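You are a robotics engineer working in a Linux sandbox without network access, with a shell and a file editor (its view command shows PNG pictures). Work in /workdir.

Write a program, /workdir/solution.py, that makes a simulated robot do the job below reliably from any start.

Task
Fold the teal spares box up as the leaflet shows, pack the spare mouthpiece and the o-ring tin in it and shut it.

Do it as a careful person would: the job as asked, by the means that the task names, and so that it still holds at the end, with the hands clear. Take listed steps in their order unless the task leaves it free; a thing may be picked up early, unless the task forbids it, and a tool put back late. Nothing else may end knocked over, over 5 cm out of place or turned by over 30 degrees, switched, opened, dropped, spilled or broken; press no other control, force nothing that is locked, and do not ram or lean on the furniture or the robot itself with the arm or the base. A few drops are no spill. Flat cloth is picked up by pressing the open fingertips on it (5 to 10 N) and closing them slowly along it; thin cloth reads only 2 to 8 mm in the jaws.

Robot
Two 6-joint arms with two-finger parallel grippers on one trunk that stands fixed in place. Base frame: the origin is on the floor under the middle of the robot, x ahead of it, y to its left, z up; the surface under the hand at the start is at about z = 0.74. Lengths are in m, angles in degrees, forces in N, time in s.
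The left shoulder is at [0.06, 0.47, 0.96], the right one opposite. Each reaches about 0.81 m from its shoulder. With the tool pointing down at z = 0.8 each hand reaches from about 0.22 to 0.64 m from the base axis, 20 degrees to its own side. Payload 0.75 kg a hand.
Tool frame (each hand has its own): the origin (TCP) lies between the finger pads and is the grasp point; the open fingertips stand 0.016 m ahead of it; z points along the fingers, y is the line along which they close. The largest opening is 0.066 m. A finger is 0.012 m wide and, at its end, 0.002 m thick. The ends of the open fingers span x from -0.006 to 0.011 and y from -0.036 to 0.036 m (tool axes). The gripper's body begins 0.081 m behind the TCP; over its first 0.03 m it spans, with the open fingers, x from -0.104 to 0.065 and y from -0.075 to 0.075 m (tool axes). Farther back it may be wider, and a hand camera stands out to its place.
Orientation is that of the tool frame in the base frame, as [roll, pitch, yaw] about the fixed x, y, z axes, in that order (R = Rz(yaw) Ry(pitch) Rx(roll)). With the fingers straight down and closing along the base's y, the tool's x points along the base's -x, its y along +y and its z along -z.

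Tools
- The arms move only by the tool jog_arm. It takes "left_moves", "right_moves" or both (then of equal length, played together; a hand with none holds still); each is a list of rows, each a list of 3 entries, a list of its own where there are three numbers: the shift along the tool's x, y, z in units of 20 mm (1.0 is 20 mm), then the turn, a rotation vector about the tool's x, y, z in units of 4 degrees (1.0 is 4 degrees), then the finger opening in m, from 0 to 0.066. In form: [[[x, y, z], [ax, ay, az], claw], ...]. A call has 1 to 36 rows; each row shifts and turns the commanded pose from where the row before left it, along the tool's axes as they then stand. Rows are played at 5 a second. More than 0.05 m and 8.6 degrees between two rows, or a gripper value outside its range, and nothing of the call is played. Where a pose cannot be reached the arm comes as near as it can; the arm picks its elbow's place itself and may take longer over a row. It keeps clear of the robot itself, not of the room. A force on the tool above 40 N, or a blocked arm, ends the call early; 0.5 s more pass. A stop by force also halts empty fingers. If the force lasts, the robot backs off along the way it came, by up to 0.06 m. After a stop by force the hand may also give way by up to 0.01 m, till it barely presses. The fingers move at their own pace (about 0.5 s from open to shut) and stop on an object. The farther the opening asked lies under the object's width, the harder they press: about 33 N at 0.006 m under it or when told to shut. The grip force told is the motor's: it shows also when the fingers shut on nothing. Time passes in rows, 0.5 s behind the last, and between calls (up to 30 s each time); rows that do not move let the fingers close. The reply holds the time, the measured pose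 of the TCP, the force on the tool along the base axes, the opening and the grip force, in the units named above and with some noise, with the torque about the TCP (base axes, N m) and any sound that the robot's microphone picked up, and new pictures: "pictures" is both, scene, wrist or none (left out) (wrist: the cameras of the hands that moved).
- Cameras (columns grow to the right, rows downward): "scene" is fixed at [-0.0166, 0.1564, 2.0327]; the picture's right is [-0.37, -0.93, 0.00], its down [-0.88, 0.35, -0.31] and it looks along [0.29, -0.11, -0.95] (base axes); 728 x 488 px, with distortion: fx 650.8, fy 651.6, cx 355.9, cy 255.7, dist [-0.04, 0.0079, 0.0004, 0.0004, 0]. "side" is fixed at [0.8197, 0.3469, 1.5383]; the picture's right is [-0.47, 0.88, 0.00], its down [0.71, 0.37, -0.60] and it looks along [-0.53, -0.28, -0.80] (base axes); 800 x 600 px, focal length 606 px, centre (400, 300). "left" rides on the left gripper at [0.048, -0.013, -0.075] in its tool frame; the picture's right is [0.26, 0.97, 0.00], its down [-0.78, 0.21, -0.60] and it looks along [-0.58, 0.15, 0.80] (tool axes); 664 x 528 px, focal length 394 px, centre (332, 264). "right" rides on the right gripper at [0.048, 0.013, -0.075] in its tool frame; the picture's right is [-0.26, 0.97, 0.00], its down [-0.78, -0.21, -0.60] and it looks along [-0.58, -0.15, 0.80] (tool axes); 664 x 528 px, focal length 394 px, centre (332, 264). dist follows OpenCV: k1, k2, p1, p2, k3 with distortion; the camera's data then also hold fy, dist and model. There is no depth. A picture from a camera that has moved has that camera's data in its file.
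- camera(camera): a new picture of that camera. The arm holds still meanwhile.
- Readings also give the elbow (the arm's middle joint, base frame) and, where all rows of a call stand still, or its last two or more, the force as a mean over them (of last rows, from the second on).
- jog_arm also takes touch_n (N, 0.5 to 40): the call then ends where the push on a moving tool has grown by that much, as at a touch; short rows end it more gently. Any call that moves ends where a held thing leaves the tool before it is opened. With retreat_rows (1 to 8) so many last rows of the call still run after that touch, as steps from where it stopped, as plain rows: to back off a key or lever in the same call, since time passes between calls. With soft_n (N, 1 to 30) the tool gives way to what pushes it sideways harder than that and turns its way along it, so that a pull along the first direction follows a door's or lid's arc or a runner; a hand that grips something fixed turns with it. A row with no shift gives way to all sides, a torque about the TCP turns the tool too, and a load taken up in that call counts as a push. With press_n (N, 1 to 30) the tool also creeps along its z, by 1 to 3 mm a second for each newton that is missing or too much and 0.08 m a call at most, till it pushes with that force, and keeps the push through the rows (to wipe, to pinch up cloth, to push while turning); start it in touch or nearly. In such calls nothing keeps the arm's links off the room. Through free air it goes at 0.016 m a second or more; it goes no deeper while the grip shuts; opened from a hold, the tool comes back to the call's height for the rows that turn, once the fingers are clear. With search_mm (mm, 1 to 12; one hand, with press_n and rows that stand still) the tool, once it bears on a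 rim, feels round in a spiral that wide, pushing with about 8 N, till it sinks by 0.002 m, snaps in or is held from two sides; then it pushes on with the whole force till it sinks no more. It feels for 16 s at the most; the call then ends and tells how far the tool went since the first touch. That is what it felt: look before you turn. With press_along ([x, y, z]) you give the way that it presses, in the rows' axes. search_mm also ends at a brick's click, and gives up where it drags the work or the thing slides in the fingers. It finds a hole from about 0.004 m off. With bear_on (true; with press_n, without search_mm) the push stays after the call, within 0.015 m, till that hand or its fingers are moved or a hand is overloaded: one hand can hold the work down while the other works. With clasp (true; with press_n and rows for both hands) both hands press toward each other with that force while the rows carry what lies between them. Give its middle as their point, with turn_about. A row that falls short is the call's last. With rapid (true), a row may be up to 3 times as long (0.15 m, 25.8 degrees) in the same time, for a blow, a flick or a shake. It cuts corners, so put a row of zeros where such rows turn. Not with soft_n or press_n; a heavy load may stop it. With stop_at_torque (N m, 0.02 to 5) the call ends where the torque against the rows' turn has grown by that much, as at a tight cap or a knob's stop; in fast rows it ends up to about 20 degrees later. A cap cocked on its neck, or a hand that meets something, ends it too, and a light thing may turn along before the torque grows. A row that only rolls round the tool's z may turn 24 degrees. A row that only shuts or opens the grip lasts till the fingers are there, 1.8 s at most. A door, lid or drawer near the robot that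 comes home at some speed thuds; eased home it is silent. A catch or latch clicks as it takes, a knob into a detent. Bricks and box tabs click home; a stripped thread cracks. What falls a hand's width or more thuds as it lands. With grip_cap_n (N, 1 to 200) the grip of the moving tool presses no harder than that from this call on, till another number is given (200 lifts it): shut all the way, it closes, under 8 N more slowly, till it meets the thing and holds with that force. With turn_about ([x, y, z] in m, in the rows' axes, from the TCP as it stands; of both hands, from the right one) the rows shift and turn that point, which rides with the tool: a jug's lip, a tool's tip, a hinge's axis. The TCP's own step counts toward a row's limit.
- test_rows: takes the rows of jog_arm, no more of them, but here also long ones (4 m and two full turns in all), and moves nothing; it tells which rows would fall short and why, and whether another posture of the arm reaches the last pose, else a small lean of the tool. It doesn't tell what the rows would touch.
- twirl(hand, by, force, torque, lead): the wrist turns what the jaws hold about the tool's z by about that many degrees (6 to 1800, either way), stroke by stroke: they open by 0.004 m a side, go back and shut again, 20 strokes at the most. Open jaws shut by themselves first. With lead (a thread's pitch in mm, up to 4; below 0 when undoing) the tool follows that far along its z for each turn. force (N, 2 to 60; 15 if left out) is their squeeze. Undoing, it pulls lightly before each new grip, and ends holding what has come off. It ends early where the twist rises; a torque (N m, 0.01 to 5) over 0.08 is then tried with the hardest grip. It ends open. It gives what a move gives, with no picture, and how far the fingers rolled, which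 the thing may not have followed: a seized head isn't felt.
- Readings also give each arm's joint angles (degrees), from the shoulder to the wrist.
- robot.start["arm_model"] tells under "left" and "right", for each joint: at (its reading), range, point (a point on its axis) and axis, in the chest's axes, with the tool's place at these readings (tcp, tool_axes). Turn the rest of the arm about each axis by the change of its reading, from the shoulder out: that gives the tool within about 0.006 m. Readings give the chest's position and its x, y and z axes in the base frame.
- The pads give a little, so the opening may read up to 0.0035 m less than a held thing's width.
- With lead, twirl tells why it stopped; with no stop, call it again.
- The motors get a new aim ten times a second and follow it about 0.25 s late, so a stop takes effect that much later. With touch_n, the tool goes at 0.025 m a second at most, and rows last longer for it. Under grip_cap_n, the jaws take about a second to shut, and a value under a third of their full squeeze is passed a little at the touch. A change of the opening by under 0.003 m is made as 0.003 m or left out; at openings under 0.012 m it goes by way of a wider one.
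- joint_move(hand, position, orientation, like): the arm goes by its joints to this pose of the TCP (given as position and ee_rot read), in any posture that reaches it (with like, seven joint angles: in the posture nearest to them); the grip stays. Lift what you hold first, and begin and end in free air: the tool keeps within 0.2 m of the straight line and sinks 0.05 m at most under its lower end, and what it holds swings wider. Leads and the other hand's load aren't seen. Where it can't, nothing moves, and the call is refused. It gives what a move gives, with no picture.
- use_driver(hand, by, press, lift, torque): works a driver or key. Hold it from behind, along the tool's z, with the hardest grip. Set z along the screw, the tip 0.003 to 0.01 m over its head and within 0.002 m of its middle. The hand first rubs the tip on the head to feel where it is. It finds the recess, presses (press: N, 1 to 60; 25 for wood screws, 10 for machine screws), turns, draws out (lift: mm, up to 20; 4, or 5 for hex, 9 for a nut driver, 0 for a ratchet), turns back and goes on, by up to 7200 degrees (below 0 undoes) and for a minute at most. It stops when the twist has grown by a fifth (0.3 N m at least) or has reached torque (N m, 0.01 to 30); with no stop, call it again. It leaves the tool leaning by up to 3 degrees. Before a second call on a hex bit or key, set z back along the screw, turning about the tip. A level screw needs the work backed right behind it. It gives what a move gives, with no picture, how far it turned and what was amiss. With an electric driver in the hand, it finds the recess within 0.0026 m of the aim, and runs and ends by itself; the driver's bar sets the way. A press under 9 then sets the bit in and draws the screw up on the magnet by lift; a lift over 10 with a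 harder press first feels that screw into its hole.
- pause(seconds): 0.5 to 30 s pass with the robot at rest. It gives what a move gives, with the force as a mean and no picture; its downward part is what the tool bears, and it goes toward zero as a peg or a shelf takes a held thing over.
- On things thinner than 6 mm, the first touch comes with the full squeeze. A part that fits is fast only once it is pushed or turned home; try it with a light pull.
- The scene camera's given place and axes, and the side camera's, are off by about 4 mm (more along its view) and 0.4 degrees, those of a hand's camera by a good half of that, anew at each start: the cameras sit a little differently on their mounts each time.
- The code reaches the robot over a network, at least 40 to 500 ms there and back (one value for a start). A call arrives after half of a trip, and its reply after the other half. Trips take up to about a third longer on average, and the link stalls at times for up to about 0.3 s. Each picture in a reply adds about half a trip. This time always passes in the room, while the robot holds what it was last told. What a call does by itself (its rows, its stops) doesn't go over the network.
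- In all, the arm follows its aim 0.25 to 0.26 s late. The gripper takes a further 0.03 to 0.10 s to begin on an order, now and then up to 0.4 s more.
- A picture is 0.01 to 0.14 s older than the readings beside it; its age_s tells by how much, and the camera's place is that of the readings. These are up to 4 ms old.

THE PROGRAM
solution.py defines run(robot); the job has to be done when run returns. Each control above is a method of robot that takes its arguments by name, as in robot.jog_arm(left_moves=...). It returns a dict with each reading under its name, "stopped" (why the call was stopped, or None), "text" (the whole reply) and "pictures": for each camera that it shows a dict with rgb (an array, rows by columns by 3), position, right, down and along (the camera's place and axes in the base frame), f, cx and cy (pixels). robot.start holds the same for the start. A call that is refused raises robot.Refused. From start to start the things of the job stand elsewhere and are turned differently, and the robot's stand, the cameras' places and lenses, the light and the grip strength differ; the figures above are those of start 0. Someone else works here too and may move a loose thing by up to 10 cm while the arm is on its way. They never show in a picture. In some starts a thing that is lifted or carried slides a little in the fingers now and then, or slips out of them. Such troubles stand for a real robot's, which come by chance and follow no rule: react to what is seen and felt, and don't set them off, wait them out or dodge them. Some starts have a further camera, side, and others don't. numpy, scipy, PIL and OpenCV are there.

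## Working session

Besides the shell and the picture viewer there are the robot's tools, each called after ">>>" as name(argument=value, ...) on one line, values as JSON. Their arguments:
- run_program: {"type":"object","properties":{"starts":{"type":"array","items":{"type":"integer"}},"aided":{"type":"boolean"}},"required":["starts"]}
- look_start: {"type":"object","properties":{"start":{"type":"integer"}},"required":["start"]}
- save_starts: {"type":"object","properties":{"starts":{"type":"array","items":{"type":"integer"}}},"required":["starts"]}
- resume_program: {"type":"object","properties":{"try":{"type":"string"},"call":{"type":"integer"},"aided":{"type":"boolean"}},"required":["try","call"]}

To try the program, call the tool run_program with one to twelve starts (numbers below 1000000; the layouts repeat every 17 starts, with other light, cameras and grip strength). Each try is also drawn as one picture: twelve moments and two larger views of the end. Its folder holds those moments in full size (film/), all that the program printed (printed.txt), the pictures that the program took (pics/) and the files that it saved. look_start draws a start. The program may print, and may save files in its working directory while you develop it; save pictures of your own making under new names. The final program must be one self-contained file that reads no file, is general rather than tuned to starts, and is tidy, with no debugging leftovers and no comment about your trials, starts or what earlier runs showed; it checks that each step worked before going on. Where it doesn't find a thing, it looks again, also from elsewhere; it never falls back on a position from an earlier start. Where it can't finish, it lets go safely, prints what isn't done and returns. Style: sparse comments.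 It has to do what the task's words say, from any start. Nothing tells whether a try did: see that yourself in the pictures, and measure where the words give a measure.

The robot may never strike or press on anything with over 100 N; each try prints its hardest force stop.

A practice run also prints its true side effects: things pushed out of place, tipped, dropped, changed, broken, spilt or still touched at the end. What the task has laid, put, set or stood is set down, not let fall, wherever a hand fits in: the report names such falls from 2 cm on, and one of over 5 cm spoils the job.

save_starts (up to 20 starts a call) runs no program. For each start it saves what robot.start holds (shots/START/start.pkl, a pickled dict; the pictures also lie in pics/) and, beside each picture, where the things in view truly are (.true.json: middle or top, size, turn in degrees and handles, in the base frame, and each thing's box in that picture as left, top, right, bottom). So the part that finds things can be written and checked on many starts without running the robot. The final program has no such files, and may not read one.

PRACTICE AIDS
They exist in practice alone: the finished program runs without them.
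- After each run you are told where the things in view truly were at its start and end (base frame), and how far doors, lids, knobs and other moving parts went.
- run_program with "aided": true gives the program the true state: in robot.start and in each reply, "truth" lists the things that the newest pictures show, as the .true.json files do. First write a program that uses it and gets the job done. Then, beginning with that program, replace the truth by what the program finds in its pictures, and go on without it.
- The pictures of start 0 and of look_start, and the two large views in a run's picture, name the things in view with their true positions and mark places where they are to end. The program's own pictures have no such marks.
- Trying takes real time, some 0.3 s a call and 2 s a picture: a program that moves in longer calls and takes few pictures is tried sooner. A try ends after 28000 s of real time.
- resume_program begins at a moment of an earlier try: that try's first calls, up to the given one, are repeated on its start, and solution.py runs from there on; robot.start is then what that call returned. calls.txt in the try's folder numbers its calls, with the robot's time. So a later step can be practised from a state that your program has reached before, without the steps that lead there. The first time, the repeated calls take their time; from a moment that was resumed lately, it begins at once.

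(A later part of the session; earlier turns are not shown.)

```bash
cd /workdir; cat src/a_arm.py src/b_box.py
```

```text
import re
from collections import namedtuple
from functools import partial

import cv2
import numpy as np
from scipy.ndimage import map_coordinates
from scipy.optimize import least_squares
from scipy.spatial.transform import Rotation

# Lengths are in mm and angles in degrees; metres appear only at the robot's interface.
HANDS = ('left', 'right')
TABLE = 740.0
OPEN = 66.0
CORNER = 8.7
Pose = namedtuple('Pose', 'p R gap push', defaults=[np.zeros(3)])


class Failed(Exception):
    pass


def unit(v):
    v = np.asarray(v, float)
    return v / np.linalg.norm(v)


def turn(axis, angle):
    return Rotation.from_rotvec(unit(axis) * angle, degrees=True).as_matrix()


def cos(a):
    return np.cos(np.radians(a))


def sin(a):
    return np.sin(np.radians(a))


X, Y, Z = np.eye(3)


def aim(heading, dip, roll=0.0):
    """Fingers pointing along a heading and dipping; at roll 0 the camera is underneath."""
    return turn(Z, heading) @ turn(Y, dip + 90) @ turn(Z, roll)


def tip(point, R, gap=0.0, finger=0, across=3.5, push=(0, 0, 0)):
    """The pose that puts a fingertip (-1, +1 along tool y; 0: their middle) at a point."""
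    return Pose(np.asarray(point, float) - R @ [across, finger * gap / 2, 16.0], R, gap,
                np.asarray(push, float))


# ---------------------------------------------------------------- arms

UPPER, FORE, HAND, CRANK = 305.9, 300.0, 199.7, 11.3
STIFFNESS = np.array([60.0, 175.0, 150.0, 45.0, 100.0, 30.0])


class Arm:
    """Kinematics of one arm, with the errors of its readings and its joint friction."""

    def __init__(self, name):
        self.name = name
        self.side = 1 if name == 'left' else -1
        self.shoulder = np.array([60.0, 470.0 * self.side, 960.0])
        self.error = np.zeros(12)
        self.sag = np.array([0.0, 1.05, 0.5, 0.0, 0.0, 0.0])
        self.friction = np.array([0.25, 0.68, 0.42, 0.15, 0.12, 0.35])
        self.slack, self.bent = np.zeros(6), np.zeros(6)
        self.command = self.goal = self.joints = self.read = None

    def inverse(self, p, R):
        w = p - HAND * R[:, 2] - self.shoulder
        d = np.linalg.norm(w)
        if d > UPPER + FORE - 2:
            raise Failed('the %s hand cannot reach' % self.name)
        heading, rise = np.degrees([np.arctan2(w[1], w[0]), np.arcsin(w[2] / d)])
        a = np.degrees(np.arccos((UPPER ** 2 + d * d - FORE ** 2) / (2 * UPPER * d)))
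        b = np.degrees(np.arccos((FORE ** 2 + d * d - UPPER ** 2) / (2 * FORE * d)))
        M = aim(heading, b - rise).T @ R
        wrist = np.degrees([np.arctan2(M[1, 2], M[0, 2]), np.arccos(np.clip(M[2, 2], -1, 1)),
                            np.arctan2(M[2, 1], -M[2, 0])])
        return np.r_[-self.side * heading, 90 - rise - a - CRANK, a + b + CRANK, wrist]

    def forward(self, q):
        heading = -self.side * q[0]
        upper, fore = aim(heading, q[1] + CRANK - 90), aim(heading, q[1] + q[2] - 90)
        R = fore @ Rotation.from_euler('ZYZ', q[3:], degrees=True).as_matrix()
        return self.shoulder + UPPER * upper[:, 2] + FORE * fore[:, 2] + HAND * R[:, 2], R

    def true_pose(self, q, error=None):
        e = self.error if error is None else error
        p, R = self.forward(q + e[:6])
        return p + R @ e[6:9] + e[9:], R

    def joints_for(self, pose):
        e = self.error
        return self.inverse(pose.p - pose.R @ e[6:9] - e[9:], pose.R) - e[:6]

    def take(self, reply):
        p = 1000 * np.array(reply[self.name + '_position'])
        R = Rotation.from_euler('xyz', reply[self.name + '_ee_rot'], degrees=True).as_matrix()
        self.read = Pose(p, R, 1000 * reply[self.name + '_opening'])
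        self.force = np.array(reply[self.name + '_wrist_force'])

    def here(self):
        return Pose(*self.true_pose(self.inverse(*self.read[:2])), self.read.gap)

    def restart(self):
        """After a stop the arm is told to stay where it is."""
        self.joints = self.inverse(*self.read[:2])
        self.command = self.forward(self.joints - self.sag * self.levers(self.joints))
        self.goal = self.here()._replace(gap=(self.goal or self.read).gap)
        self.slack[:], self.bent = 0, np.zeros(6)

    def levers(self, q):
        elbow, fore = UPPER * sin(q[1] + CRANK), FORE * cos(q[1] + q[2] - 90)
        hand = HAND * self.forward(q)[1][:, 2] @ aim(-self.side * q[0], 0)[:, 2]
        return np.array([1, (elbow + fore + 0.15 * hand) / 450, (fore + 0.4 * hand) / 280, 1, 1, 1])

    def bend(self, q, push):
        """How far the soft joints' aims must lie ahead for the fingertips to push with that force."""
        if not push.any():
            return np.zeros(6)
        ends = [p + 16 * R[:, 2] for p, R in map(self.forward, np.vstack([q, q + 0.01 * np.eye(6)]))]
        return np.degrees((np.array(ends[1:]) - ends[0]) / np.radians(0.01) / 1000 @ push / STIFFNESS)

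    def learn(self):
        """Adapts sag and friction to where a free move came to rest."""
        miss = np.clip(self.inverse(*self.read[:2]) - self.joints, -0.5, 0.5)
        self.sag += 0.2 * miss
        self.friction = np.clip(self.friction - 0.15 * miss * self.slack, 0, 1.2)

    def row(self, pose):
        """The jog row to a true pose; each joint's aim leads by its friction."""
        q = self.joints_for(pose)
        bend = self.bend(q, pose.push)
        self.slack = np.clip(self.slack + (q + bend - self.joints - self.bent) / 0.1, -1, 1)
        lead = self.slack * self.friction - self.sag * self.levers(q)
        p0, R0 = self.command
        p, R = self.command = self.forward(q + bend + lead)
        self.joints, self.bent, self.goal = q, bend, pose
        spin = Rotation.from_matrix(R0.T @ R).as_rotvec(degrees=True)
        return [(R0.T @ (p - p0) / 20).tolist(), (spin / 4).tolist(), float(np.clip(pose.gap, 0, OPEN)) / 1000]


def between(a, b, t):
    spin = Rotation.from_matrix(a.R.T @ b.R).as_rotvec()
    return Pose(a.p + t * (b.p - a.p), a.R @ Rotation.from_rotvec(t * spin).as_matrix(),
                a.gap + t * (b.gap - a.gap), a.push + t * (b.push - a.push))


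class Motion:
    def __init__(self, robot):
        self.robot = robot
        self.arms = {h: Arm(h) for h in HANDS}
        self.take(robot.start)
        for arm in self.arms.values():
            arm.restart()

    def take(self, reply):
        self.reply = reply
        for arm in self.arms.values():
            arm.take(reply)

    def play(self, paths):
        """Plays the poses row by row. A call that ends because the jaws lost something is taken up again."""
        while any(paths.values()):
            rows = {h + '_moves': [self.arms[h].row(p) for p in path[:36]] for h, path in paths.items()}
            self.take(self.robot.jog_arm(**rows))
            stop = self.reply['stopped'] or ('out of reach' if 'out of reach' in self.reply['text'] else None)
            if not stop:
                paths = {h: path[36:] for h, path in paths.items()}
                continue
            count = max(map(len, paths.values()))
            paths = {h: paths.get(h, [arm.goal] * count) for h, arm in self.arms.items()}
            for arm in self.arms.values():
                arm.restart()
            if 'left the tool' not in stop:
                raise Failed(stop)
            row = min(int(re.search(r'row (\d+)', stop).group(1)), count) - 1
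            paths = {h: [between(self.arms[h].goal, path[row], t) for t in (0.3, 0.7)] + path[row:]
                     for h, path in paths.items()}

    def grip(self, hand, gap, force=200):
        """Moves the fingers alone; they press no harder than the force from now on."""
        arm = self.arms[hand]
        arm.goal = arm.goal._replace(gap=gap)
        self.take(self.robot.jog_arm(**{hand + '_moves': [[[0, 0, 0], [0, 0, 0], gap / 1000]] * 3}, grip_cap_n=force))
        return arm.read.gap

    def wait(self, seconds):
        self.take(self.robot.pause(seconds=seconds))

    def move(self, step=25.0, rows=1, **ways):
        """Straight lines through the given true poses, both hands in time with each other."""
        ways = {h: [w] if isinstance(w, Pose) else w for h, w in ways.items()}
        paths = {h: [] for h in ways}
        last = {h: self.arms[h].goal for h in ways}
        for k in range(max(map(len, ways.values()))):
            target = {h: way[min(k, len(way) - 1)] for h, way in ways.items()}
            n = rows
            for h, b in target.items():
                angle = np.degrees(Rotation.from_matrix(last[h].R.T @ b.R).magnitude())
                n = max(n, int(np.ceil(max(np.linalg.norm(b.p - last[h].p) / step, angle / 6,
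                                               np.linalg.norm(b.push - last[h].push) / 5) - 1e-6)))
            for h, b in target.items():
                paths[h] += [between(last[h], b, (i + 1) / n) for i in range(n)]
            last = target
        return self.play(paths)

    def swing(self, **targets):
        """Through free air, by the joints."""
        ends = {h: (self.arms[h].joints, self.arms[h].joints_for(t)) for h, t in targets.items()}
        n = 1 + int(max(np.max(abs(b - a) / [4, 4, 4, 8, 6, 8]) for a, b in ends.values()))
        ways = {h: [Pose(*self.arms[h].true_pose(a + (b - a) * t), targets[h].gap)
                    for t in np.r_[1:n, n - 0.4, n - 0.1, n] / n] for h, (a, b) in ends.items()}
        self.move(step=36, **ways)
        for h in targets:
            self.arms[h].learn()

    def place(self, hand, pose):
        """An absolute move, after which the commanded pose is known again."""
        arm = self.arms[hand]
        q = arm.joints_for(pose)
        p, R = arm.forward(q)
        self.take(self.robot.joint_move(hand=hand, position=(p / 1000).tolist(),
                                        orientation=Rotation.from_matrix(R).as_euler('xyz', degrees=True).tolist()))
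        arm.command, arm.joints, arm.goal = (p, R), q, pose._replace(gap=arm.goal.gap)
        arm.slack[:] = 0


# ---------------------------------------------------------------- the box
# Box frame: u across the box, v toward the lid, w up from the table. Names end in the sign of u.

CARD = 1.6
Panel = namedtuple('Panel', 'parent pivot axis outline')


def make_panels():
    def strip(near, v0, far, v1):
        return [(-near, v0), (near, v0), (far, v1), (-far, v1)]

    flat = {'base': (None, (0, 0), X, strip(81, -59.6, 81, 59.6)),
            'front': ('base', (0, -59.6), -X, strip(79.4, -59.6, 79.4, -113.7)),
            'top': ('front', (0, -113.7), -X, strip(78.6, -113.7, 78.6, -118.3)),
            'inner': ('top', (0, -118.3), -X, strip(78.6, -118.3, 75.7, -171.5)),
            'back': ('base', (0, 59.6), X, strip(79.4, 59.6, 79.4, 113.7)),
            'lid': ('back', (0, 113.7), X, strip(77.5, 113.7, 77.5, 225.5)),
            'flap': ('lid', (0, 225.5), X, strip(73, 225.5, 61.4, 271.7))}
    outlines = {'side': [(81, -58), (135, -58), (135, 58), (81, 58)],
                'front ear': [(82.5, -57.2), (133.5, -57.2), (133.5, -97.5), (123.5, -117.8), (82.5, -117.8)],
                'back ear': [(82.5, 57.2), (133.5, 57.2), (133.5, 95.4), (123.5, 115.4), (82.5, 115.4)],
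                'wing': [(77.5, 118), (87.9, 120.2), (100.4, 130), (112.9, 147.3), (124.3, 169.4),
                         (124.3, 202), (77.5, 220.7)]}
    for s in (1, -1):
        hinges = {'side': ('base', (81 * s, 0), -s * Y), 'front ear': (named('side', s), (0, -57.2), -X),
                  'back ear': (named('side', s), (0, 57.2), X), 'wing': ('lid', (77.5 * s, 0), -s * Y)}
        for part, hinge in hinges.items():
            flat[named(part, s)] = hinge + ([(s * u, v) for u, v in outlines[part]],)
    panels = {}
    for name, (parent, pivot, axis, outline) in flat.items():
        outline = np.array(outline, float)
        if cv2.contourArea(outline.astype(np.float32), oriented=True) < 0:
            outline = outline[::-1]
        panels[name] = Panel(parent, np.r_[pivot, 0.0], axis, np.c_[outline, np.zeros(len(outline))])
    return panels


def named(part, s):
    return part + ('+' if s > 0 else '-')


def spin(vector):
    return cv2.Rodrigues(np.radians(np.asarray(vector, float)))[0]


PANELS = make_panels()
HINGES = list(PANELS)[1:]
SHAPE = 3 + len(HINGES)


def placements(shape):
    """Each panel's rotation and shift, from the box's x, y, yaw and hinge angles."""
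    placed = {'base': (spin(Z * shape[2]), np.array([shape[0], shape[1], TABLE + CARD / 2]))}
    for name, angle in zip(HINGES, shape[3:]):
        panel = PANELS[name]
        R, t = placed[panel.parent]
        fold = spin(panel.axis * angle)
        placed[name] = R @ fold, t + R @ (panel.pivot - fold @ panel.pivot)
    return np.array([R for R, _ in placed.values()]), np.array([t for _, t in placed.values()])


def first_hit(placed, origin, rays):
    """How far along each ray the box is met; inf where it is missed."""
    depth = np.full((len(PANELS), len(rays)), np.inf)
    for i, (panel, R, t) in enumerate(zip(PANELS.values(), *placed)):
        o, d = (origin - t) @ R, rays @ R
        s = -o[2] / np.where(abs(d[:, 2]) < 1e-9, 1e-9, d[:, 2])
        at = o + s[:, None] * d
        inward = np.cross(Z, np.roll(panel.outline, -1, 0) - panel.outline)
        inside = (at @ inward.T >= (inward * panel.outline).sum(1)).all(1) & (s > 0)
        depth[i, inside] = s[inside]
    return depth.min(0)


def rim_points(spacing=4.0):
    """Points along all outlines: their panel, place, direction and whether the card is cut there."""
    owner, points, ways = [], [], []
    for i, panel in enumerate(PANELS.values()):
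        for a, b in zip(panel.outline, np.roll(panel.outline, -1, 0)):
            n = int(np.linalg.norm(b - a) / spacing)
            for t in (np.arange(n) + 0.5) / max(n, 1):
                owner.append(i), points.append(a + t * (b - a)), ways.append(unit(b - a))
    beyond = np.array(points) + 2 * np.cross(ways, Z) - Z
    cut = np.isinf(first_hit(placements(np.zeros(SHAPE)), Z * (TABLE + CARD / 2 + 1), beyond))
    return np.array(owner), np.array(points), np.array(ways), cut


RIM_OWNER, RIM, RIM_WAY, RIM_CUT = rim_points()


def on(panel, pose, **angles):
    """A pose given on the flat blank, carried along with its panel."""
    R, t = (m[list(PANELS).index(panel)] for m in placements([0, 0, 0] + [angles.get(h, 0) for h in HINGES]))
    return Pose(R @ pose.p + t - TABLE * Z, R @ pose.R, pose.gap, R @ pose.push)
```

```bash
cd /workdir; cat src/c_see.py
```

```text
# ---------------------------------------------------------------- seeing

FINGER = np.array([[-14.0, 36.1, -20], [-1.7, 33, 16], [8.7, 33, 16], [15.8, 49, -20]])


def table_grid(low, high, step, height=0.0):
    xs, ys = (np.arange(a, b, step) for a, b in zip(low, high))
    return np.stack(np.broadcast_arrays(xs[:, None], ys, TABLE + height), -1)


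def nudged(camera, change):
    return camera[0] + camera[1] @ change[:3], camera[1] @ spin(change[3:])


class Picture:
    def __init__(self, name, data):
        self.name = name
        self.position = 1000 * np.array(data['position'])
        self.axes = Rotation.from_matrix(np.c_[data['right'], data['down'], data['along']]).as_matrix()
        self.K = np.array([[data['f'], 0, data['cx']], [0, data.get('fy', data['f']), data['cy']], [0, 0, 1.0]])
        self.dist = np.array(data.get('dist', np.zeros(5)), float)
        colour = np.array(data['rgb'], np.float32)
        self.red, green, blue = np.moveaxis(colour, 2, 0)
        self.tint = green + blue - 2 * self.red
        self.teal = self.tint / (green + blue + 40)
        self.orange = np.minimum(self.red - green, self.red - blue - 20) / (self.red + 20)
        self.light = colour.max(2)
        self.dark = 0.2 * np.percentile(self.light, 85) + 10

    def project(self, camera, points):
        q = (points - camera[0]) @ camera[1]
        x, y = (q[..., i] / np.maximum(q[..., 2], 1.0) for i in (0, 1))
        k1, k2, p1, p2, k3 = self.dist
        r2 = np.minimum(x * x + y * y, 2.0)
        k = 1 + r2 * (k1 + r2 * (k2 + r2 * k3))
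        x, y = x * k + 2 * p1 * x * y + p2 * (r2 + 2 * x * x), y * k + p1 * (r2 + 2 * y * y) + 2 * p2 * x * y
        return np.stack([x, y], -1) * np.diag(self.K)[:2] + self.K[:2, 2]

    def across(self, camera, points, ways):
        """The points' pixels and the normals of the lines through them."""
        pixels = self.project(camera, points)
        way = self.project(camera, points + 0.1 * ways) - pixels
        return pixels, np.c_[way[:, 1], -way[:, 0]] / (np.linalg.norm(way, axis=1)[:, None] + 1e-9)

    def rays(self, camera, pixels):
        flat = cv2.undistortPoints(np.asarray(pixels, float).reshape(-1, 1, 2), self.K, self.dist)[:, 0]
        return np.c_[flat, np.ones(len(flat))] @ camera[1].T

    @staticmethod
    def sample(plane, pixels):
        return map_coordinates(plane, [pixels[..., 1] - 0.5, pixels[..., 0] - 0.5], order=1, cval=np.nan)

    def scan(self, pixels, normals, reach, *planes):
        steps = np.arange(-np.ceil(reach) - 4, np.ceil(reach) + 4.1, 0.5)
        line = pixels[:, None] + steps[None, :, None] * normals[:, None]
        beside = normals[:, None, ::-1] * [2, -2]
        return steps, *(sum(self.sample(plane, line + k * beside) for k in (-1, 0, 1)) / 3 for plane in planes)

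    @staticmethod
    def centre(steps, weight, best):
        """The weighted middle of the 6 px around each line's best step."""
        window = best[:, None] + np.arange(2, 14)
        weight = np.clip(np.nan_to_num(np.take_along_axis(weight, window, 1)), 0, None) ** 2
        return (weight * steps[window]).sum(1) / (weight.sum(1) + 1e-9)

    def box_edges(self, pixels, normals, band, reach):
        """How far along each normal the teal ends or, where a band's width is given, a brown cut edge crosses it."""
        zoom = np.maximum(band / 3, 1)
        steps, teal, light, tint = self.scan(pixels, normals * zoom[:, None], reach.max(), self.teal, self.light, self.tint)
        before, at, after = teal[:, 2:-14], teal[:, 8:-8], np.maximum(teal[:, 14:-2], teal[:, 16:])
        rim = (before - np.maximum(after, 0)) * (light[:, 16:] > 1.8 * self.dark) * (after < 0.15)
        flanks = np.minimum(teal[:, :-16], teal[:, 16:])
        cut = 1.5 * (flanks - at) * (flanks > 0.2)
        strength = np.nan_to_num(np.where(band[:, None] > 0, cut, rim)) * (light[:, 2:-14] > 0.7 * self.dark)
        far = abs(steps[8:-8]) * (zoom / reach)[:, None]
        strength[far > 1] = 0
        best = (strength * (1 - 0.3 * far)).argmax(1)
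        floor = np.take_along_axis(teal, best[:, None] + [0, 16], 1).min(1)[:, None]
        offset = np.where(band > 0, self.centre(steps, floor - teal, best), self.centre(steps + 0.25, -np.diff(tint), best))
        middle = len(steps) // 2
        visible = ((teal > 0.2) | (light > 2.2 * self.dark))[:, [middle - 8, middle + 8]].all(1)
        return offset * zoom, strength.max(1) > 0.2, visible & ((band == 0) | (band > 2))

    def mount_error(self, mount):
        """How a hand's camera sits off its mount, from the outlines of the open fingers; None if they don't show."""
        points, ways = np.array([(a + t * (b - a), s * unit(b - a)) for s in (1, -1)
                                 for a, b in zip(FINGER[:-1] * [1, s, 1], FINGER[1:] * [1, s, 1])
                                 for t in np.linspace(0.2, 0.85, 8)]).transpose(1, 0, 2)
        change = np.zeros(6)
        for reach in (28, 12, 5, 3):
            pixels, normals = self.across(nudged(mount, change), points, ways)
            steps, light = self.scan(pixels, normals, reach, self.light)
            rise = np.nan_to_num((light[:, 12:-4] - light[:, 4:-12]) / (light[:, 4:-12] + 30))
            found = rise.max(1) > 0.5
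            edges = pixels + self.centre(steps + 0.25, np.diff(light), rise.argmax(1))[:, None] * normals

            def misses(change):
                miss = ((self.project(nudged(mount, change), points) - edges) * normals).sum(1)
                return np.r_[miss * found, change / [4, 4, 4, 0.4, 0.4, 0.4]]

            change = least_squares(misses, change, loss='soft_l1').x
        return change if (abs(misses(change)[:-6][found]) < 1).sum() > 0.75 * len(points) else None

    def find_mouthpiece(self, camera, low, high):
        """The orange lump's middle and the heading of its line of symmetry."""
        grid = table_grid(low, high, 1.0, 10.0)
        mask = np.nan_to_num(self.sample(self.orange, self.project(camera, grid))) > 0.25
        count, labels, stats, middles = cv2.connectedComponentsWithStats(mask.astype(np.uint8))
        lumps = [i for i in range(1, count) if 600 < stats[i, 4] < 2400 and max(stats[i, 2:4]) < 70]
        if not lumps:
            return None
        lump = max(lumps, key=lambda i: stats[i, 4])
        middle, cells = middles[lump][::-1], np.argwhere(labels == lump)

        def symmetry(heading):
            normal = np.array([-sin(heading), cos(heading)])
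            mirrored = cells - 2 * np.outer((cells - middle) @ normal, normal)
            return map_coordinates((labels == lump) * 1.0, mirrored.T, order=1).sum()

        return np.r_[grid[0, 0, :2] + middle, max(range(-90, 90, 4), key=symmetry)]

    def find_tin(self, camera, low, high):
        """The middle of a light disc of the tin's size."""
        grid = table_grid(low, high, 1.0, 17.0)
        view = self.sample(self.red, self.project(camera, grid))
        slope = np.nan_to_num(np.gradient(cv2.GaussianBlur(np.log(view + 20), (0, 0), 1.0)))
        slope /= np.hypot(*slope) + 0.012
        score = 0
        for angle in range(0, 360, 10):
            outward = np.array([cos(angle), sin(angle)])
            fit = abs(np.tensordot(outward, slope, 1)) - abs(np.tensordot(outward[::-1] * [-1, 1], slope, 1))
            score = score + np.roll(fit, -np.round(22.3 * outward).astype(int), (0, 1)) / 36
        score *= cv2.blur((view > 2.2 * self.dark).astype(np.float32), (31, 31)) > 0.75
        best = np.unravel_index(score.argmax(), score.shape)
        return np.r_[grid[best][:2], 0] if score[best] > 0.5 else None


class Tracker:
    """One Gaussian estimate of the box's place and hinges and of the errors of the arms and cameras."""

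    def __init__(self, motion):
        self.arms = motion.arms
        spread = [5.0, 5.0, 2.0] + [0.3] * len(HINGES)
        self.errors, self.mounts, self.carried = {}, {}, {}
        for hand, arm in self.arms.items():
            self.errors[hand] = slice(len(spread), len(spread) + 12)
            spread += [1.0, 0.7, 0.7, 3.0, 3.0, 3.0] + [2.5] * 3 + [4.0] * 3
            start = Picture(hand, motion.robot.start['pictures'][hand])
            self.carried[hand] = (start.position - arm.read.p) @ arm.read.R, arm.read.R.T @ start.axes
        for name in HANDS + ('scene',):
            self.mounts[name] = slice(len(spread), len(spread) + 6)
            spread += [0.3, 0.3, 0.3, 0.1, 0.1, 0.1] if name in HANDS else [3.0, 3.0, 5.0, 0.4, 0.4, 0.4]
        self.x, self.cov = np.zeros(len(spread)), np.diag(np.square(spread))
        self.unfitted = set(HANDS)
        for hand, arm in self.arms.items():
            arm.error = self.x[self.errors[hand]]
            self.fit_mount(Picture(hand, motion.robot.start['pictures'][hand]))

    def fit_mount(self, picture):
        if picture.name in self.unfitted and self.arms[picture.name].read.gap > OPEN - 1:
            change = picture.mount_error(self.carried[picture.name])
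            if change is not None:
                self.x[self.mounts[picture.name]] = change
                self.unfitted.remove(picture.name)

    def __getitem__(self, hinge):
        return self.x[3 + HINGES.index(hinge)]

    @property
    def place(self):
        return self.x[:3].copy()

    def set(self, index, value, spread):
        self.x[index] = value
        self.cov[index, :] = self.cov[:, index] = 0
        self.cov[index, index] = spread ** 2

    def expect(self, angles, spread=8.0):
        for hinge, angle in angles.items():
            self.set(3 + HINGES.index(hinge), angle, spread)

    def moved_to(self, place, spread=5.0):
        for index, value in enumerate(place):
            self.set(index, value, spread * (1, 1, 0.4)[index])

    def age(self):
        drift = np.zeros(len(self.x))
        drift[3:SHAPE] = [0.75 * (h != 'top') for h in HINGES]
        for errors in self.errors.values():
            drift[errors] = [0.02] * 3 + [0.1] * 3 + [0.05] * 3 + [0.2] * 3
        self.cov += np.diag(drift ** 2)

    def camera(self, picture, x=None):
        x = self.x if x is None else x
        p, R = picture.position, picture.axes
        if picture.name in HANDS:
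            arm, (offset, axes) = self.arms[picture.name], self.carried[picture.name]
            p, R = arm.true_pose(arm.inverse(p - R @ axes.T @ offset, R @ axes.T), x[self.errors[picture.name]])
            p, R = p + R @ offset, R @ axes
        return nudged((p, R), x[self.mounts[picture.name]])

    def search(self, pictures):
        """Puts the box where its shape covers most teal and least else."""
        step, half = 4.0, 76
        grid = table_grid((100, -600), (750, 600), step)
        views = []
        for picture in pictures:
            camera = self.camera(picture)
            teal, light = (picture.sample(plane, picture.project(camera, grid))
                           for plane in (picture.teal, picture.light))
            views.append((camera[0], np.where(teal > 0.2, 1, -1 * (light > 2.2 * picture.dark)).astype(np.float32)))
        best, middle = (-np.inf, None), np.r_[self.x[:2], TABLE]
        for yaw in range(-180, 180, 3):
            placed, score = placements(np.r_[middle[:2], yaw, self.x[3:SHAPE]]), 0
            for eye, evidence in views:
                mask = np.zeros((2 * half + 1,) * 2, np.float32)
                for panel, R, t in zip(PANELS.values(), *placed):
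                    rays = panel.outline @ R.T + t - eye
                    shadow = eye + rays * (TABLE - eye[2]) / np.minimum(rays[:, 2:], -20) - middle
                    cv2.fillConvexPoly(mask, np.round(shadow[:, 1::-1] / step + half).astype(np.int32), 1)
                kernel = 2 * mask - cv2.dilate(mask, np.ones((9, 9)))
                score = score + cv2.filter2D(evidence, -1, kernel, borderType=cv2.BORDER_CONSTANT)
            cell = np.unravel_index(score.argmax(), score.shape)
            best = max(best, (score[cell], (*grid[cell][:2], yaw)))
        self.moved_to(best[1])

    def edges(self, picture, camera, shape):
        """The rim points that should show: against the background or, as cut edges, against the box itself."""
        placed = placements(shape)
        R, t = (m[RIM_OWNER] for m in placed)
        points, ways = np.einsum('nij,nj->ni', R, RIM) + t, np.einsum('nij,nj->ni', R, RIM_WAY)
        pixels, normals = picture.across(camera, points, ways)
        depth = np.maximum((points - camera[0]) @ camera[1][:, 2], 1)
        scale = np.maximum(3.0 * picture.K[0, 0] / depth, 3.0)[:, None]
        hits = np.array([first_hit(placed, camera[0], picture.rays(camera, pixels + k * scale * normals))
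                         for k in (-1.8, -1, -0.3, 0.3, 1, 1.8)])
        covered = np.isfinite(hits)
        normals[covered[3]] *= -1
        rim = (covered[1:3].all(0) & ~covered[3:].any(0)) | (covered[3:5].all(0) & ~covered[:3].any(0))
        face = R[:, :, 2] * CARD / 2
        band = abs(((picture.project(camera, points + face) - pixels) * normals).sum(1)) * 2
        inner = RIM_CUT & covered[1:5].all(0) & (hits[2:4].min(0) > depth - 3) & (hits[2:4].max(0) > depth + 8)
        inner &= (band > 1.2) & ((np.cross(ways, face) * (camera[0] - points)).sum(1) > 0)
        facing = (R[:, :, 2] * (camera[0] - points)).sum(1)
        rim &= (abs(facing) * 50 * picture.K[0, 0] > 8 * depth ** 2) | (band > 2)
        keep = (rim | inner) & (depth > 25) & (abs(pixels / picture.red.shape[::-1] - 0.5) < 0.49).all(1)
        toward = (np.sign(facing) * rim)[:, None]
        pixels = picture.project(camera, points + toward * face)
        return [a[keep] for a in (RIM_OWNER, RIM + toward * Z * CARD / 2, pixels, normals, band * inner)]

    def linearise(self, picture, z):
        """The edges, and how they move with the estimate and with this picture's own wobble (the last six of z)."""
        def view(z):
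            return nudged(self.camera(picture, z), z[-6:])

        def points(z):
            R, t = placements(z[:SHAPE])
            return np.einsum('nij,nj->ni', R[owner], local) + t[owner]

        camera, index, eps = view(z), np.arange(len(z)), 0.01
        owner, local, pixels, normals, band = self.edges(picture, camera, z[:SHAPE])
        J, world = np.zeros((len(owner), len(z))), points(z)
        here = picture.project(camera, world)
        for i in np.r_[:SHAPE, index[self.errors.get(picture.name, slice(0))], index[self.mounts[picture.name]],
                       index[-6:]]:
            other = z + eps * (index == i)
            there = picture.project(camera, points(other)) if i < SHAPE else picture.project(view(other), world)
            J[:, i] = ((there - here) * normals).sum(1) / eps
        return pixels, normals, band, J

    def fit(self, pictures):
        """The estimate fitted to the pictures, after the counts of edge points that agree and that don't."""
        n = len(self.x)
        wobbles = np.concatenate([[0.5] * 3 + [0.15] * 3 if p.name in HANDS else [0.2] * 3 + [0.02] * 3
                                  for p in pictures])
        prior = np.diag(np.r_[np.zeros(n), wobbles ** 2])
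        prior[:n, :n] = self.cov
        stiffness, mean = np.linalg.inv(prior), np.r_[self.x, np.zeros(len(wobbles))]
        z = mean.copy()
        for limit in (60, 40, 25, 15, 10, 6, 4, 3):
            parts = [(np.zeros((0, len(z))), [], [], np.zeros(0, bool), np.zeros(0, bool))]
            for k, picture in enumerate(pictures):
                own = np.r_[:n, n + 6 * k:n + 6 * k + 6]
                pixels, normals, band, J = self.linearise(picture, z[own])
                if len(J):
                    reach = np.clip(3 * np.sqrt(((J @ prior[np.ix_(own, own)]) * J).sum(1)) + 2, 3, limit)
                    miss, found, visible = picture.box_edges(pixels, normals, band, reach)
                    parts.append((J @ np.eye(len(z))[own], miss, reach, found, visible))
            J, miss, reach, found, visible = map(np.concatenate, zip(*parts))
            step, noise = np.zeros(len(z)), np.maximum(reach / 4, 0.8)
            for _ in range(4):
                weight = found / (noise ** 2 + (miss - J @ step) ** 2) * noise / (noise + abs(miss - J @ step) / 2)
                total = stiffness + (J.T * weight) @ J
                step = np.linalg.solve(total, J.T @ (weight * miss) + stiffness @ (mean - z))
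            z += step
        agree = found & (abs(miss - J @ step) < 1.5)
        return agree.sum(), (visible & ~agree).sum(), z[:n], np.linalg.inv(total)[:n, :n]

    def update(self, pictures, outcomes=()):
        """Keeps the outcome (hinge angles) that fits best, with the box moved as little as need be."""
        for picture in pictures:
            self.fit_mount(picture)
        self.age()
        x, cov, fits = self.x.copy(), self.cov.copy(), []
        for shift in (1.0, 4.0, 15.0):
            for angles in outcomes or [{}]:
                self.cov[:3, :3] += np.diag(np.square([shift, shift, shift / 2]))
                self.expect(angles)
                fits.append(self.fit(pictures))
                self.x[:], self.cov = x, cov.copy()
            agree, disagree, *estimate = max(fits, key=lambda fit: fit[0] - fit[1])
            if disagree < 0.15 * agree:
                break
        if agree < max(25, 2 * disagree):
            return False
        self.x[:], self.cov = estimate
        for arm in self.arms.values():
            arm.goal = Pose(*arm.true_pose(arm.joints), *arm.goal[2:])
        return True
```

```bash
cd /workdir; cat src/d_bench.py src/dev.py build.sh
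```

```text
# ---------------------------------------------------------------- moving and looking round the box

def shifted(pose, shift, gap=None):
    return Pose(pose.p + shift, pose.R, pose.gap if gap is None else gap)


def from_above(point, heading, gap):
    return tip(point, aim(heading, 90), gap)


class Bench(Motion):
    """Poses are given in the frame of the box, as far as it is known."""

    def __init__(self, robot):
        super().__init__(robot)
        self.box = Tracker(self)
        self.items = {}

    def world(self, pose, place=None):
        x, y, yaw = self.box.place if place is None else place
        Q = turn(Z, yaw)
        return Pose(Q @ pose.p + [x, y, TABLE], Q @ pose.R, pose.gap, Q @ pose.push)

    def go(self, step=25.0, rows=1, **ways):
        self.move(step, rows, **{h: [self.world(p) for p in ([w] if isinstance(w, Pose) else w)]
                                 for h, w in ways.items()})

    def fly(self, **poses):
        self.swing(**{h: self.world(p) for h, p in poses.items()})

    def rise(self, *hands, height=105):
        """Takes the push off the hands and lifts them straight up, above the box's walls."""
        goals = {h: self.arms[h].goal for h in hands}
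        self.move(**{h: [shifted(p, 0), shifted(p, max(TABLE + height - p.p[2], 0) * Z)] for h, p in goals.items()})

    def approach(self, **poses):
        """Comes to the poses from above and looks once more before anything is touched."""
        self.rise(*poses)
        self.fly(**{h: shifted(p, max(105 - p.p[2], 0) * Z) for h, p in poses.items()})
        self.go(**poses)
        self.check(*[h for h, p in poses.items() if p.gap > 0] or ['scene'])

    def hold_down(self, hand, pose):
        self.go(**{hand: shifted(pose, 4 * Z)})
        self.go(4, **{hand: [shifted(pose, 0), pose]})

    def let_go(self):
        """Opens both hands a little and takes them up and away from the box."""
        for hand, arm in self.arms.items():
            self.move(**{hand: shifted(arm.goal, 0)})
            self.grip(hand, min(max(arm.read.gap, arm.goal.gap) + 22, OPEN))
            self.move(**{hand: shifted(arm.goal, (20 * Z - 45 * arm.goal.R[:, 2]) * (arm.goal.p[2] < TABLE + 200))})
        self.rise(*HANDS, height=200)

    def stand_back(self):
        """Leaves the fixed camera a free view."""
        self.rise(*HANDS, height=220)
        self.swing(**{h: tip([360, 470 * arm.side, 1000], aim(0, 70), OPEN) for h, arm in self.arms.items()})

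    def watch(self):
        """Both hands' cameras look at the box from their sides."""
        self.rise(*HANDS, height=130)
        heights = {'left': 140 + 2.5 * min(self.box['back'], 30), 'right': 140}
        self.fly(**{h: tip([0, arm.side * heights[h], heights[h]], aim(-90 * arm.side, 62), OPEN)
                    for h, arm in self.arms.items()})

    def picture(self, camera):
        return Picture(camera, self.robot.camera(camera=camera)['pictures'][camera])

    def look(self, *cameras, outcomes=()):
        """Brings the estimate up to date; if the pictures don't fit it, the box is sought anew."""
        pictures = {camera: self.picture(camera) for camera in cameras}
        if self.box.update(list(pictures.values()), outcomes):
            return
        pictures['scene'] = pictures.get('scene') or self.picture('scene')
        before = self.box.place
        self.box.search([pictures['scene']])
        if not self.box.update(list(pictures.values()), outcomes):
            self.box.moved_to(before)
            raise Failed('the box was not recognised')

    def check(self, *cameras):
        before = self.box.place
        self.look(*cameras)
        if (abs(self.box.place - before) > [20, 20, 8]).any():
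            raise Failed('the box has moved')

    def survey(self, count=4):
        """Views of the flat blank from several sides tell how each arm truly stands."""
        views = [([0, 70, 140], 62, 0), ([30, 40, 80], 80, 90), ([-40, 30, 70], 50, -10), ([0, 70, 90], 42, 90)]
        self.watch()
        for hand, arm in self.arms.items():
            middle = np.r_[np.clip(self.box.place[:2], [340, -60], [400, 60]), TABLE]
            for point, dip, roll in views[:count] + views[:1]:
                R = aim(-90 * arm.side, dip, -roll * arm.side)
                self.swing(**{hand: tip(middle + np.multiply(point, [1, arm.side, 1]), R, OPEN)})
                self.look(hand)
            self.watch()

    def spot(self, item, camera, near=None):
        picture = self.picture(camera)
        window = ((220, -520), (640, 560)) if near is None else (near[:2] - 75, near[:2] + 75)
        finder = picture.find_tin if item == 'tin' else picture.find_mouthpiece
        return finder(self.box.camera(picture), *window)

    def sightings(self, item):
        """Where it was seen last, where the fixed camera sees it, and then where the hands' cameras do."""
        yield self.items.pop(item, None)
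        self.stand_back()
        yield self.spot(item, 'scene')
        for hand, arm in self.arms.items():
            for y in (380, 230, 80):
                self.stand_back()
                self.swing(**{hand: from_above([280, y * arm.side, TABLE + 230], 0, OPEN)})
                yield self.spot(item, hand)

    def pick(self, item):
        """Takes the item from above; gives the hand that holds it."""
        for place in self.sightings(item):
            if place is None:
                continue
            hand = 'left' if place[1] > self.box.place[1] else 'right'
            self.rise(hand, height=220 if self.box['back'] > 15 else 120)
            for height in (130, 70):
                # The jaws close across the mouthpiece's tube.
                heading = place[2] % 180 - 180 * (hand == 'left') if item == 'mouthpiece' else 0
                self.swing(**{hand: from_above([*place[:2], TABLE + height], heading, OPEN)})
                place = self.spot(item, hand, place)
                if place is None:
                    break
            else:
                self.items[item] = place
                grasp = from_above([*place[:2], TABLE + 3], heading, OPEN)
                self.move(12, **{hand: [shifted(grasp, 35 * Z), grasp]})
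                if self.grip(hand, 0, 20) > 15:
                    return hand
                raise Failed('the %s was missed' % item)
        raise Failed('the %s was not found' % item)

    def carry(self, item, hand, pose, height):
        """Sets the held item down at the pose, by way of the given height, and looks where it lies."""
        arm = self.arms[hand]
        start = arm.goal
        way = [shifted(p, (TABLE + height - p.p[2]) * Z) for p in (start, between(start, pose, 0.5), pose)]
        for target in way + [shifted(pose, 15 * Z), pose]:
            self.move(15, **{hand: target})
            if arm.read.gap < 15:
                raise Failed('the %s slipped from the fingers' % item)
        self.grip(hand, min(arm.read.gap + 12, OPEN))
        self.rise(hand, height=90)
        self.grip(hand, OPEN)
        self.items[item] = self.spot(item, hand, pose.p)


# ======== development only
import pickle, copy, os, sys, time
np.set_printoptions(precision=1, suppress=True, linewidth=200)
TN={'front':'front wall','top':'wall top','inner':'inner wall','back':'back wall','lid':'lid','flap':'lid flap'}
for _s,_n in(('+','right'),('-','left')):
    TN.update({'side'+_s:_n+' side','front ear'+_s:_n+' front ear','back ear'+_s:_n+' back ear','wing'+_s:_n+' lid wing'})
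SH={'front':'FW','top':'WT','inner':'IW','back':'BW','lid':'LID','flap':'FL','side+':'S+','side-':'S-','front ear+':'F+','front ear-':'F-','back ear+':'B+','back ear-':'B-','wing+':'W+','wing-':'W-'}
PIV={'front':(0,-59.6),'back':(0,59.6),'side-':(-81,0),'side+':(81,0),'lid':(0,113.7),'flap':(0,225.5),'top':(0,-113.7),'inner':(0,-118.3),'wing-':(-77.5,170.1),'wing+':(77.5,170.1)}
def things(r):
    t=r.get('truth') or []
    if isinstance(t,dict): t=t['things']
    return {x['name'].replace('teal spares box','').strip():x for x in t}
def true_shape(T,old):
    s=np.array(old,float)
    for i,h in enumerate(HINGES):
        if TN[h] in T: s[3+i]=T[TN[h]]['now']
    if '' in T: s[2]=T['']['yaw'] if abs(T['']['yaw']-s[2])>2 else s[2]
    N=list(PANELS); free=[0,1,2]+[3+HINGES.index(h) for h in('back','lid','front','top') if TN[h] not in T]; s0=s.copy()
    def res(z):
        q=s0.copy(); q[free]=z; R,t=placements(q); o=[(z-s0[free])*.02]
        for h,p in PIV.items():
            if TN[h] in T: k=N.index(h); o.append((R[k]@np.r_[p,0]+t[k]-1000*np.array(T[TN[h]]['pivot']))*[1,1,.5])
        if '' in T: o+=[q[:2]-1000*np.array(T['']['centre'][:2]),[(q[2]-T['']['yaw'])*.8]]
        return np.concatenate(o)
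    s[free]=least_squares(res,s[free]).x
    return s
LOG=open('log.txt','w')
def log(*a): print(*a,file=LOG,flush=True)
_print=print
def say(*a): _print(*a); log(*a)
class Count:
    def __init__(s,robot,n=0): s._r=robot; s.n=n; s.start=robot.start; s.Refused=robot.Refused; s.T={}; s.pics=0
    def __getattr__(s,k):
        if k.startswith('_'): raise AttributeError(k)
        f=getattr(s._r,k)
        def g(**kw):
            s.n+=1; r=f(**kw)
            if k=='camera': s.T.update(things(r)); s.pics+=1
            else:
                for l in r['text'].split('\n'):
                    if not l.startswith(('time_s','left_','right_','chest','left joints','right joints','stop')): log('   #%d TEXT'%s.n,l[:200])
                if r.get('stopped'): log('   #%d STOP'%s.n,r['stopped'][:90])
            return r
        return g
_fit=Tracker.fit
def fit(s,pictures):
    r=_fit(s,pictures); s.counts=getattr(s,'counts',[])+['%d/%d'%r[:2]]; return r
Tracker.fit=fit
def freeze(j):
    return copy.deepcopy(dict(arms={h:{k:tuple(v) if isinstance(v,Pose) else v for k,v in a.__dict__.items()} for h,a in j.arms.items()},box={k:v for k,v in j.box.__dict__.items() if k!='arms'},
        job={k:v for k,v in j.__dict__.items() if k not in('arms','box','robot','reply','snaps','looks','steps')}))
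def thaw(j,d):
    j.__dict__.update(d['job']); j.box.__dict__.update(d['box'])
    for h,a in j.arms.items():
        a.__dict__.update(d['arms'][h]); a.goal=Pose(*a.goal); a.read=Pose(*a.read); a.error=j.box.x[j.box.errors[h]]
class Dev(Job):
    def look(s,*hands,outcomes=()):
        s.robot.T={}; s.box.counts=[]; pre=dict(state=freeze(s),hands=hands,outcomes=outcomes,first=s.robot.n+1); ok='FAIL '
        try: super().look(*hands,outcomes=outcomes); ok=''
        finally:
            x,sd=s.box.x[:SHAPE],np.sqrt(np.diag(s.box.cov))[:SHAPE]; old=s.__dict__.get('shown',np.zeros(SHAPE))
            t=true_shape(s.robot.T,x) if s.robot.T else x.copy(); e=x-t
            txt='[%.0f %.0f %.1f]'%tuple(t[:3])+(' e(%.1f %.1f %.1f)'%tuple(e[:3]) if s.robot.T else '')
            for i,h in enumerate(HINGES,3):
                if abs(t[i]-old[i])>=1.5 or abs(e[i])>=2 or sd[i]>2.5: txt+=' %s%.0f'%(SH[h],t[i])+('(%+.0f)'%e[i] if abs(e[i])>=1 else '')+('~%.0f'%sd[i] if sd[i]>2.5 else ''); old[i]=t[i]
            s.shown=old; fr=sys._getframe(1)
            while fr.f_code.co_name in('check','approach','get_ready'): fr=fr.f_back
            log('#%d %s%s %s'%(s.robot.n,ok,'>' if fr.f_code.co_name=='until' else fr.f_code.co_name,''.join(h[0] for h in hands)),txt,' '.join(s.box.counts))
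            pre['true']=t; pre['last']=s.robot.n; s.looks.append(pre); pickle.dump(s.looks,open('looks.pkl','wb'))
    def spot(s,item,camera,near=None):
        s.robot.T={}; r=super().spot(item,camera,near); t=s.robot.T.get({'tin':'o-ring tin','mouthpiece':'spare mouthpiece'}[item])
        log('#%d spot'%s.robot.n,item,camera,r,'' if t is None or r is None else 'e%s'%(r-np.r_[1000*np.array(t['centre'][:2]),t['yaw']+90 if item!='tin' else 0]),'' if r is not None or t is None else 'MISSED %s'%t['centre'])
        return r
    def until(s,what,done,act,outcomes=(),tries=3):
        n=[0]
        def act2():
            n[0]+=1
            try: return act()
            except Failed as e: log('#%d FAILED'%s.robot.n,what,e); raise
        try: super().until(what,done,act2,outcomes,tries)
        finally:
            if n[0]>1: s.retries.append('%s x%d'%(what,n[0]))
        if n[0]: s.mark(what)
    def mark(s,what):
        s.snaps[s.robot.n]=freeze(s); pickle.dump(s.snaps,open('snaps.pkl','wb')); log('MARK',what,s.robot.n)
    def at(s,h,finger=0,across=3.5):
        a=s.arms[h];p=a.here();Q=turn(Z,s.box.place[2])
        return '%s tip %s off %s F %s o%.1f'%(h[0],Q.T@(p.p+p.R@[across,finger*p.gap/2,16]-np.r_[s.box.place[:2],TABLE]),Q.T@(p.p-a.goal.p),np.round(Q.T@a.force).astype(int),p.gap)
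_run=run
def run(robot):
    global Job
    c=Count(robot,RES[1] if RES else 0); t0=time.time()
    if RES: c.start=pickle.load(open('/workdir/shots/0/start.pkl','rb'))
    j=Dev(c); j.snaps={}; j.looks=[]; j.retries=[]; j.stage=0
    if RES:
        sn=pickle.load(open('/workdir/runs/%s/snaps.pkl'%RES[0],'rb')); thaw(j,sn[RES[1]]); j.snaps={k:v for k,v in sn.items() if k<=RES[1]}
    steps=j.steps()
    def wrap(i,f):
        def g(): f(); j.stage=i+1; j.mark('STEP %d'%i)
        return g
    j.steps=lambda:[(w,wrap(i,f)) for i,(w,f) in enumerate(steps) if j.stage<=i<=UPTO]
    Job=lambda robot:j
    _run(c); say('retries:',j.retries,'calls',c.n,'pics',c.pics,'real %.0fs'%(time.time()-t0))
# build.sh final | dev [run call [upto]]
cd /workdir; cat src/a_arm.py src/b_box.py src/c_see.py src/d_bench.py src/e_job.py > solution.py
if [ "$1" = dev ]; then cat src/dev.py >> solution.py
  if [ -n "$2" ] && [ "$2" != - ]; then echo "RES=('$(basename runs/$2_*)',$3)" >> solution.py; else echo "RES=None" >> solution.py; fi
  echo "UPTO=${4:-99}" >> solution.py; [ -f src/extra.py ] && cat src/extra.py >> solution.py
fi; python3 -m py_compile solution.py
```

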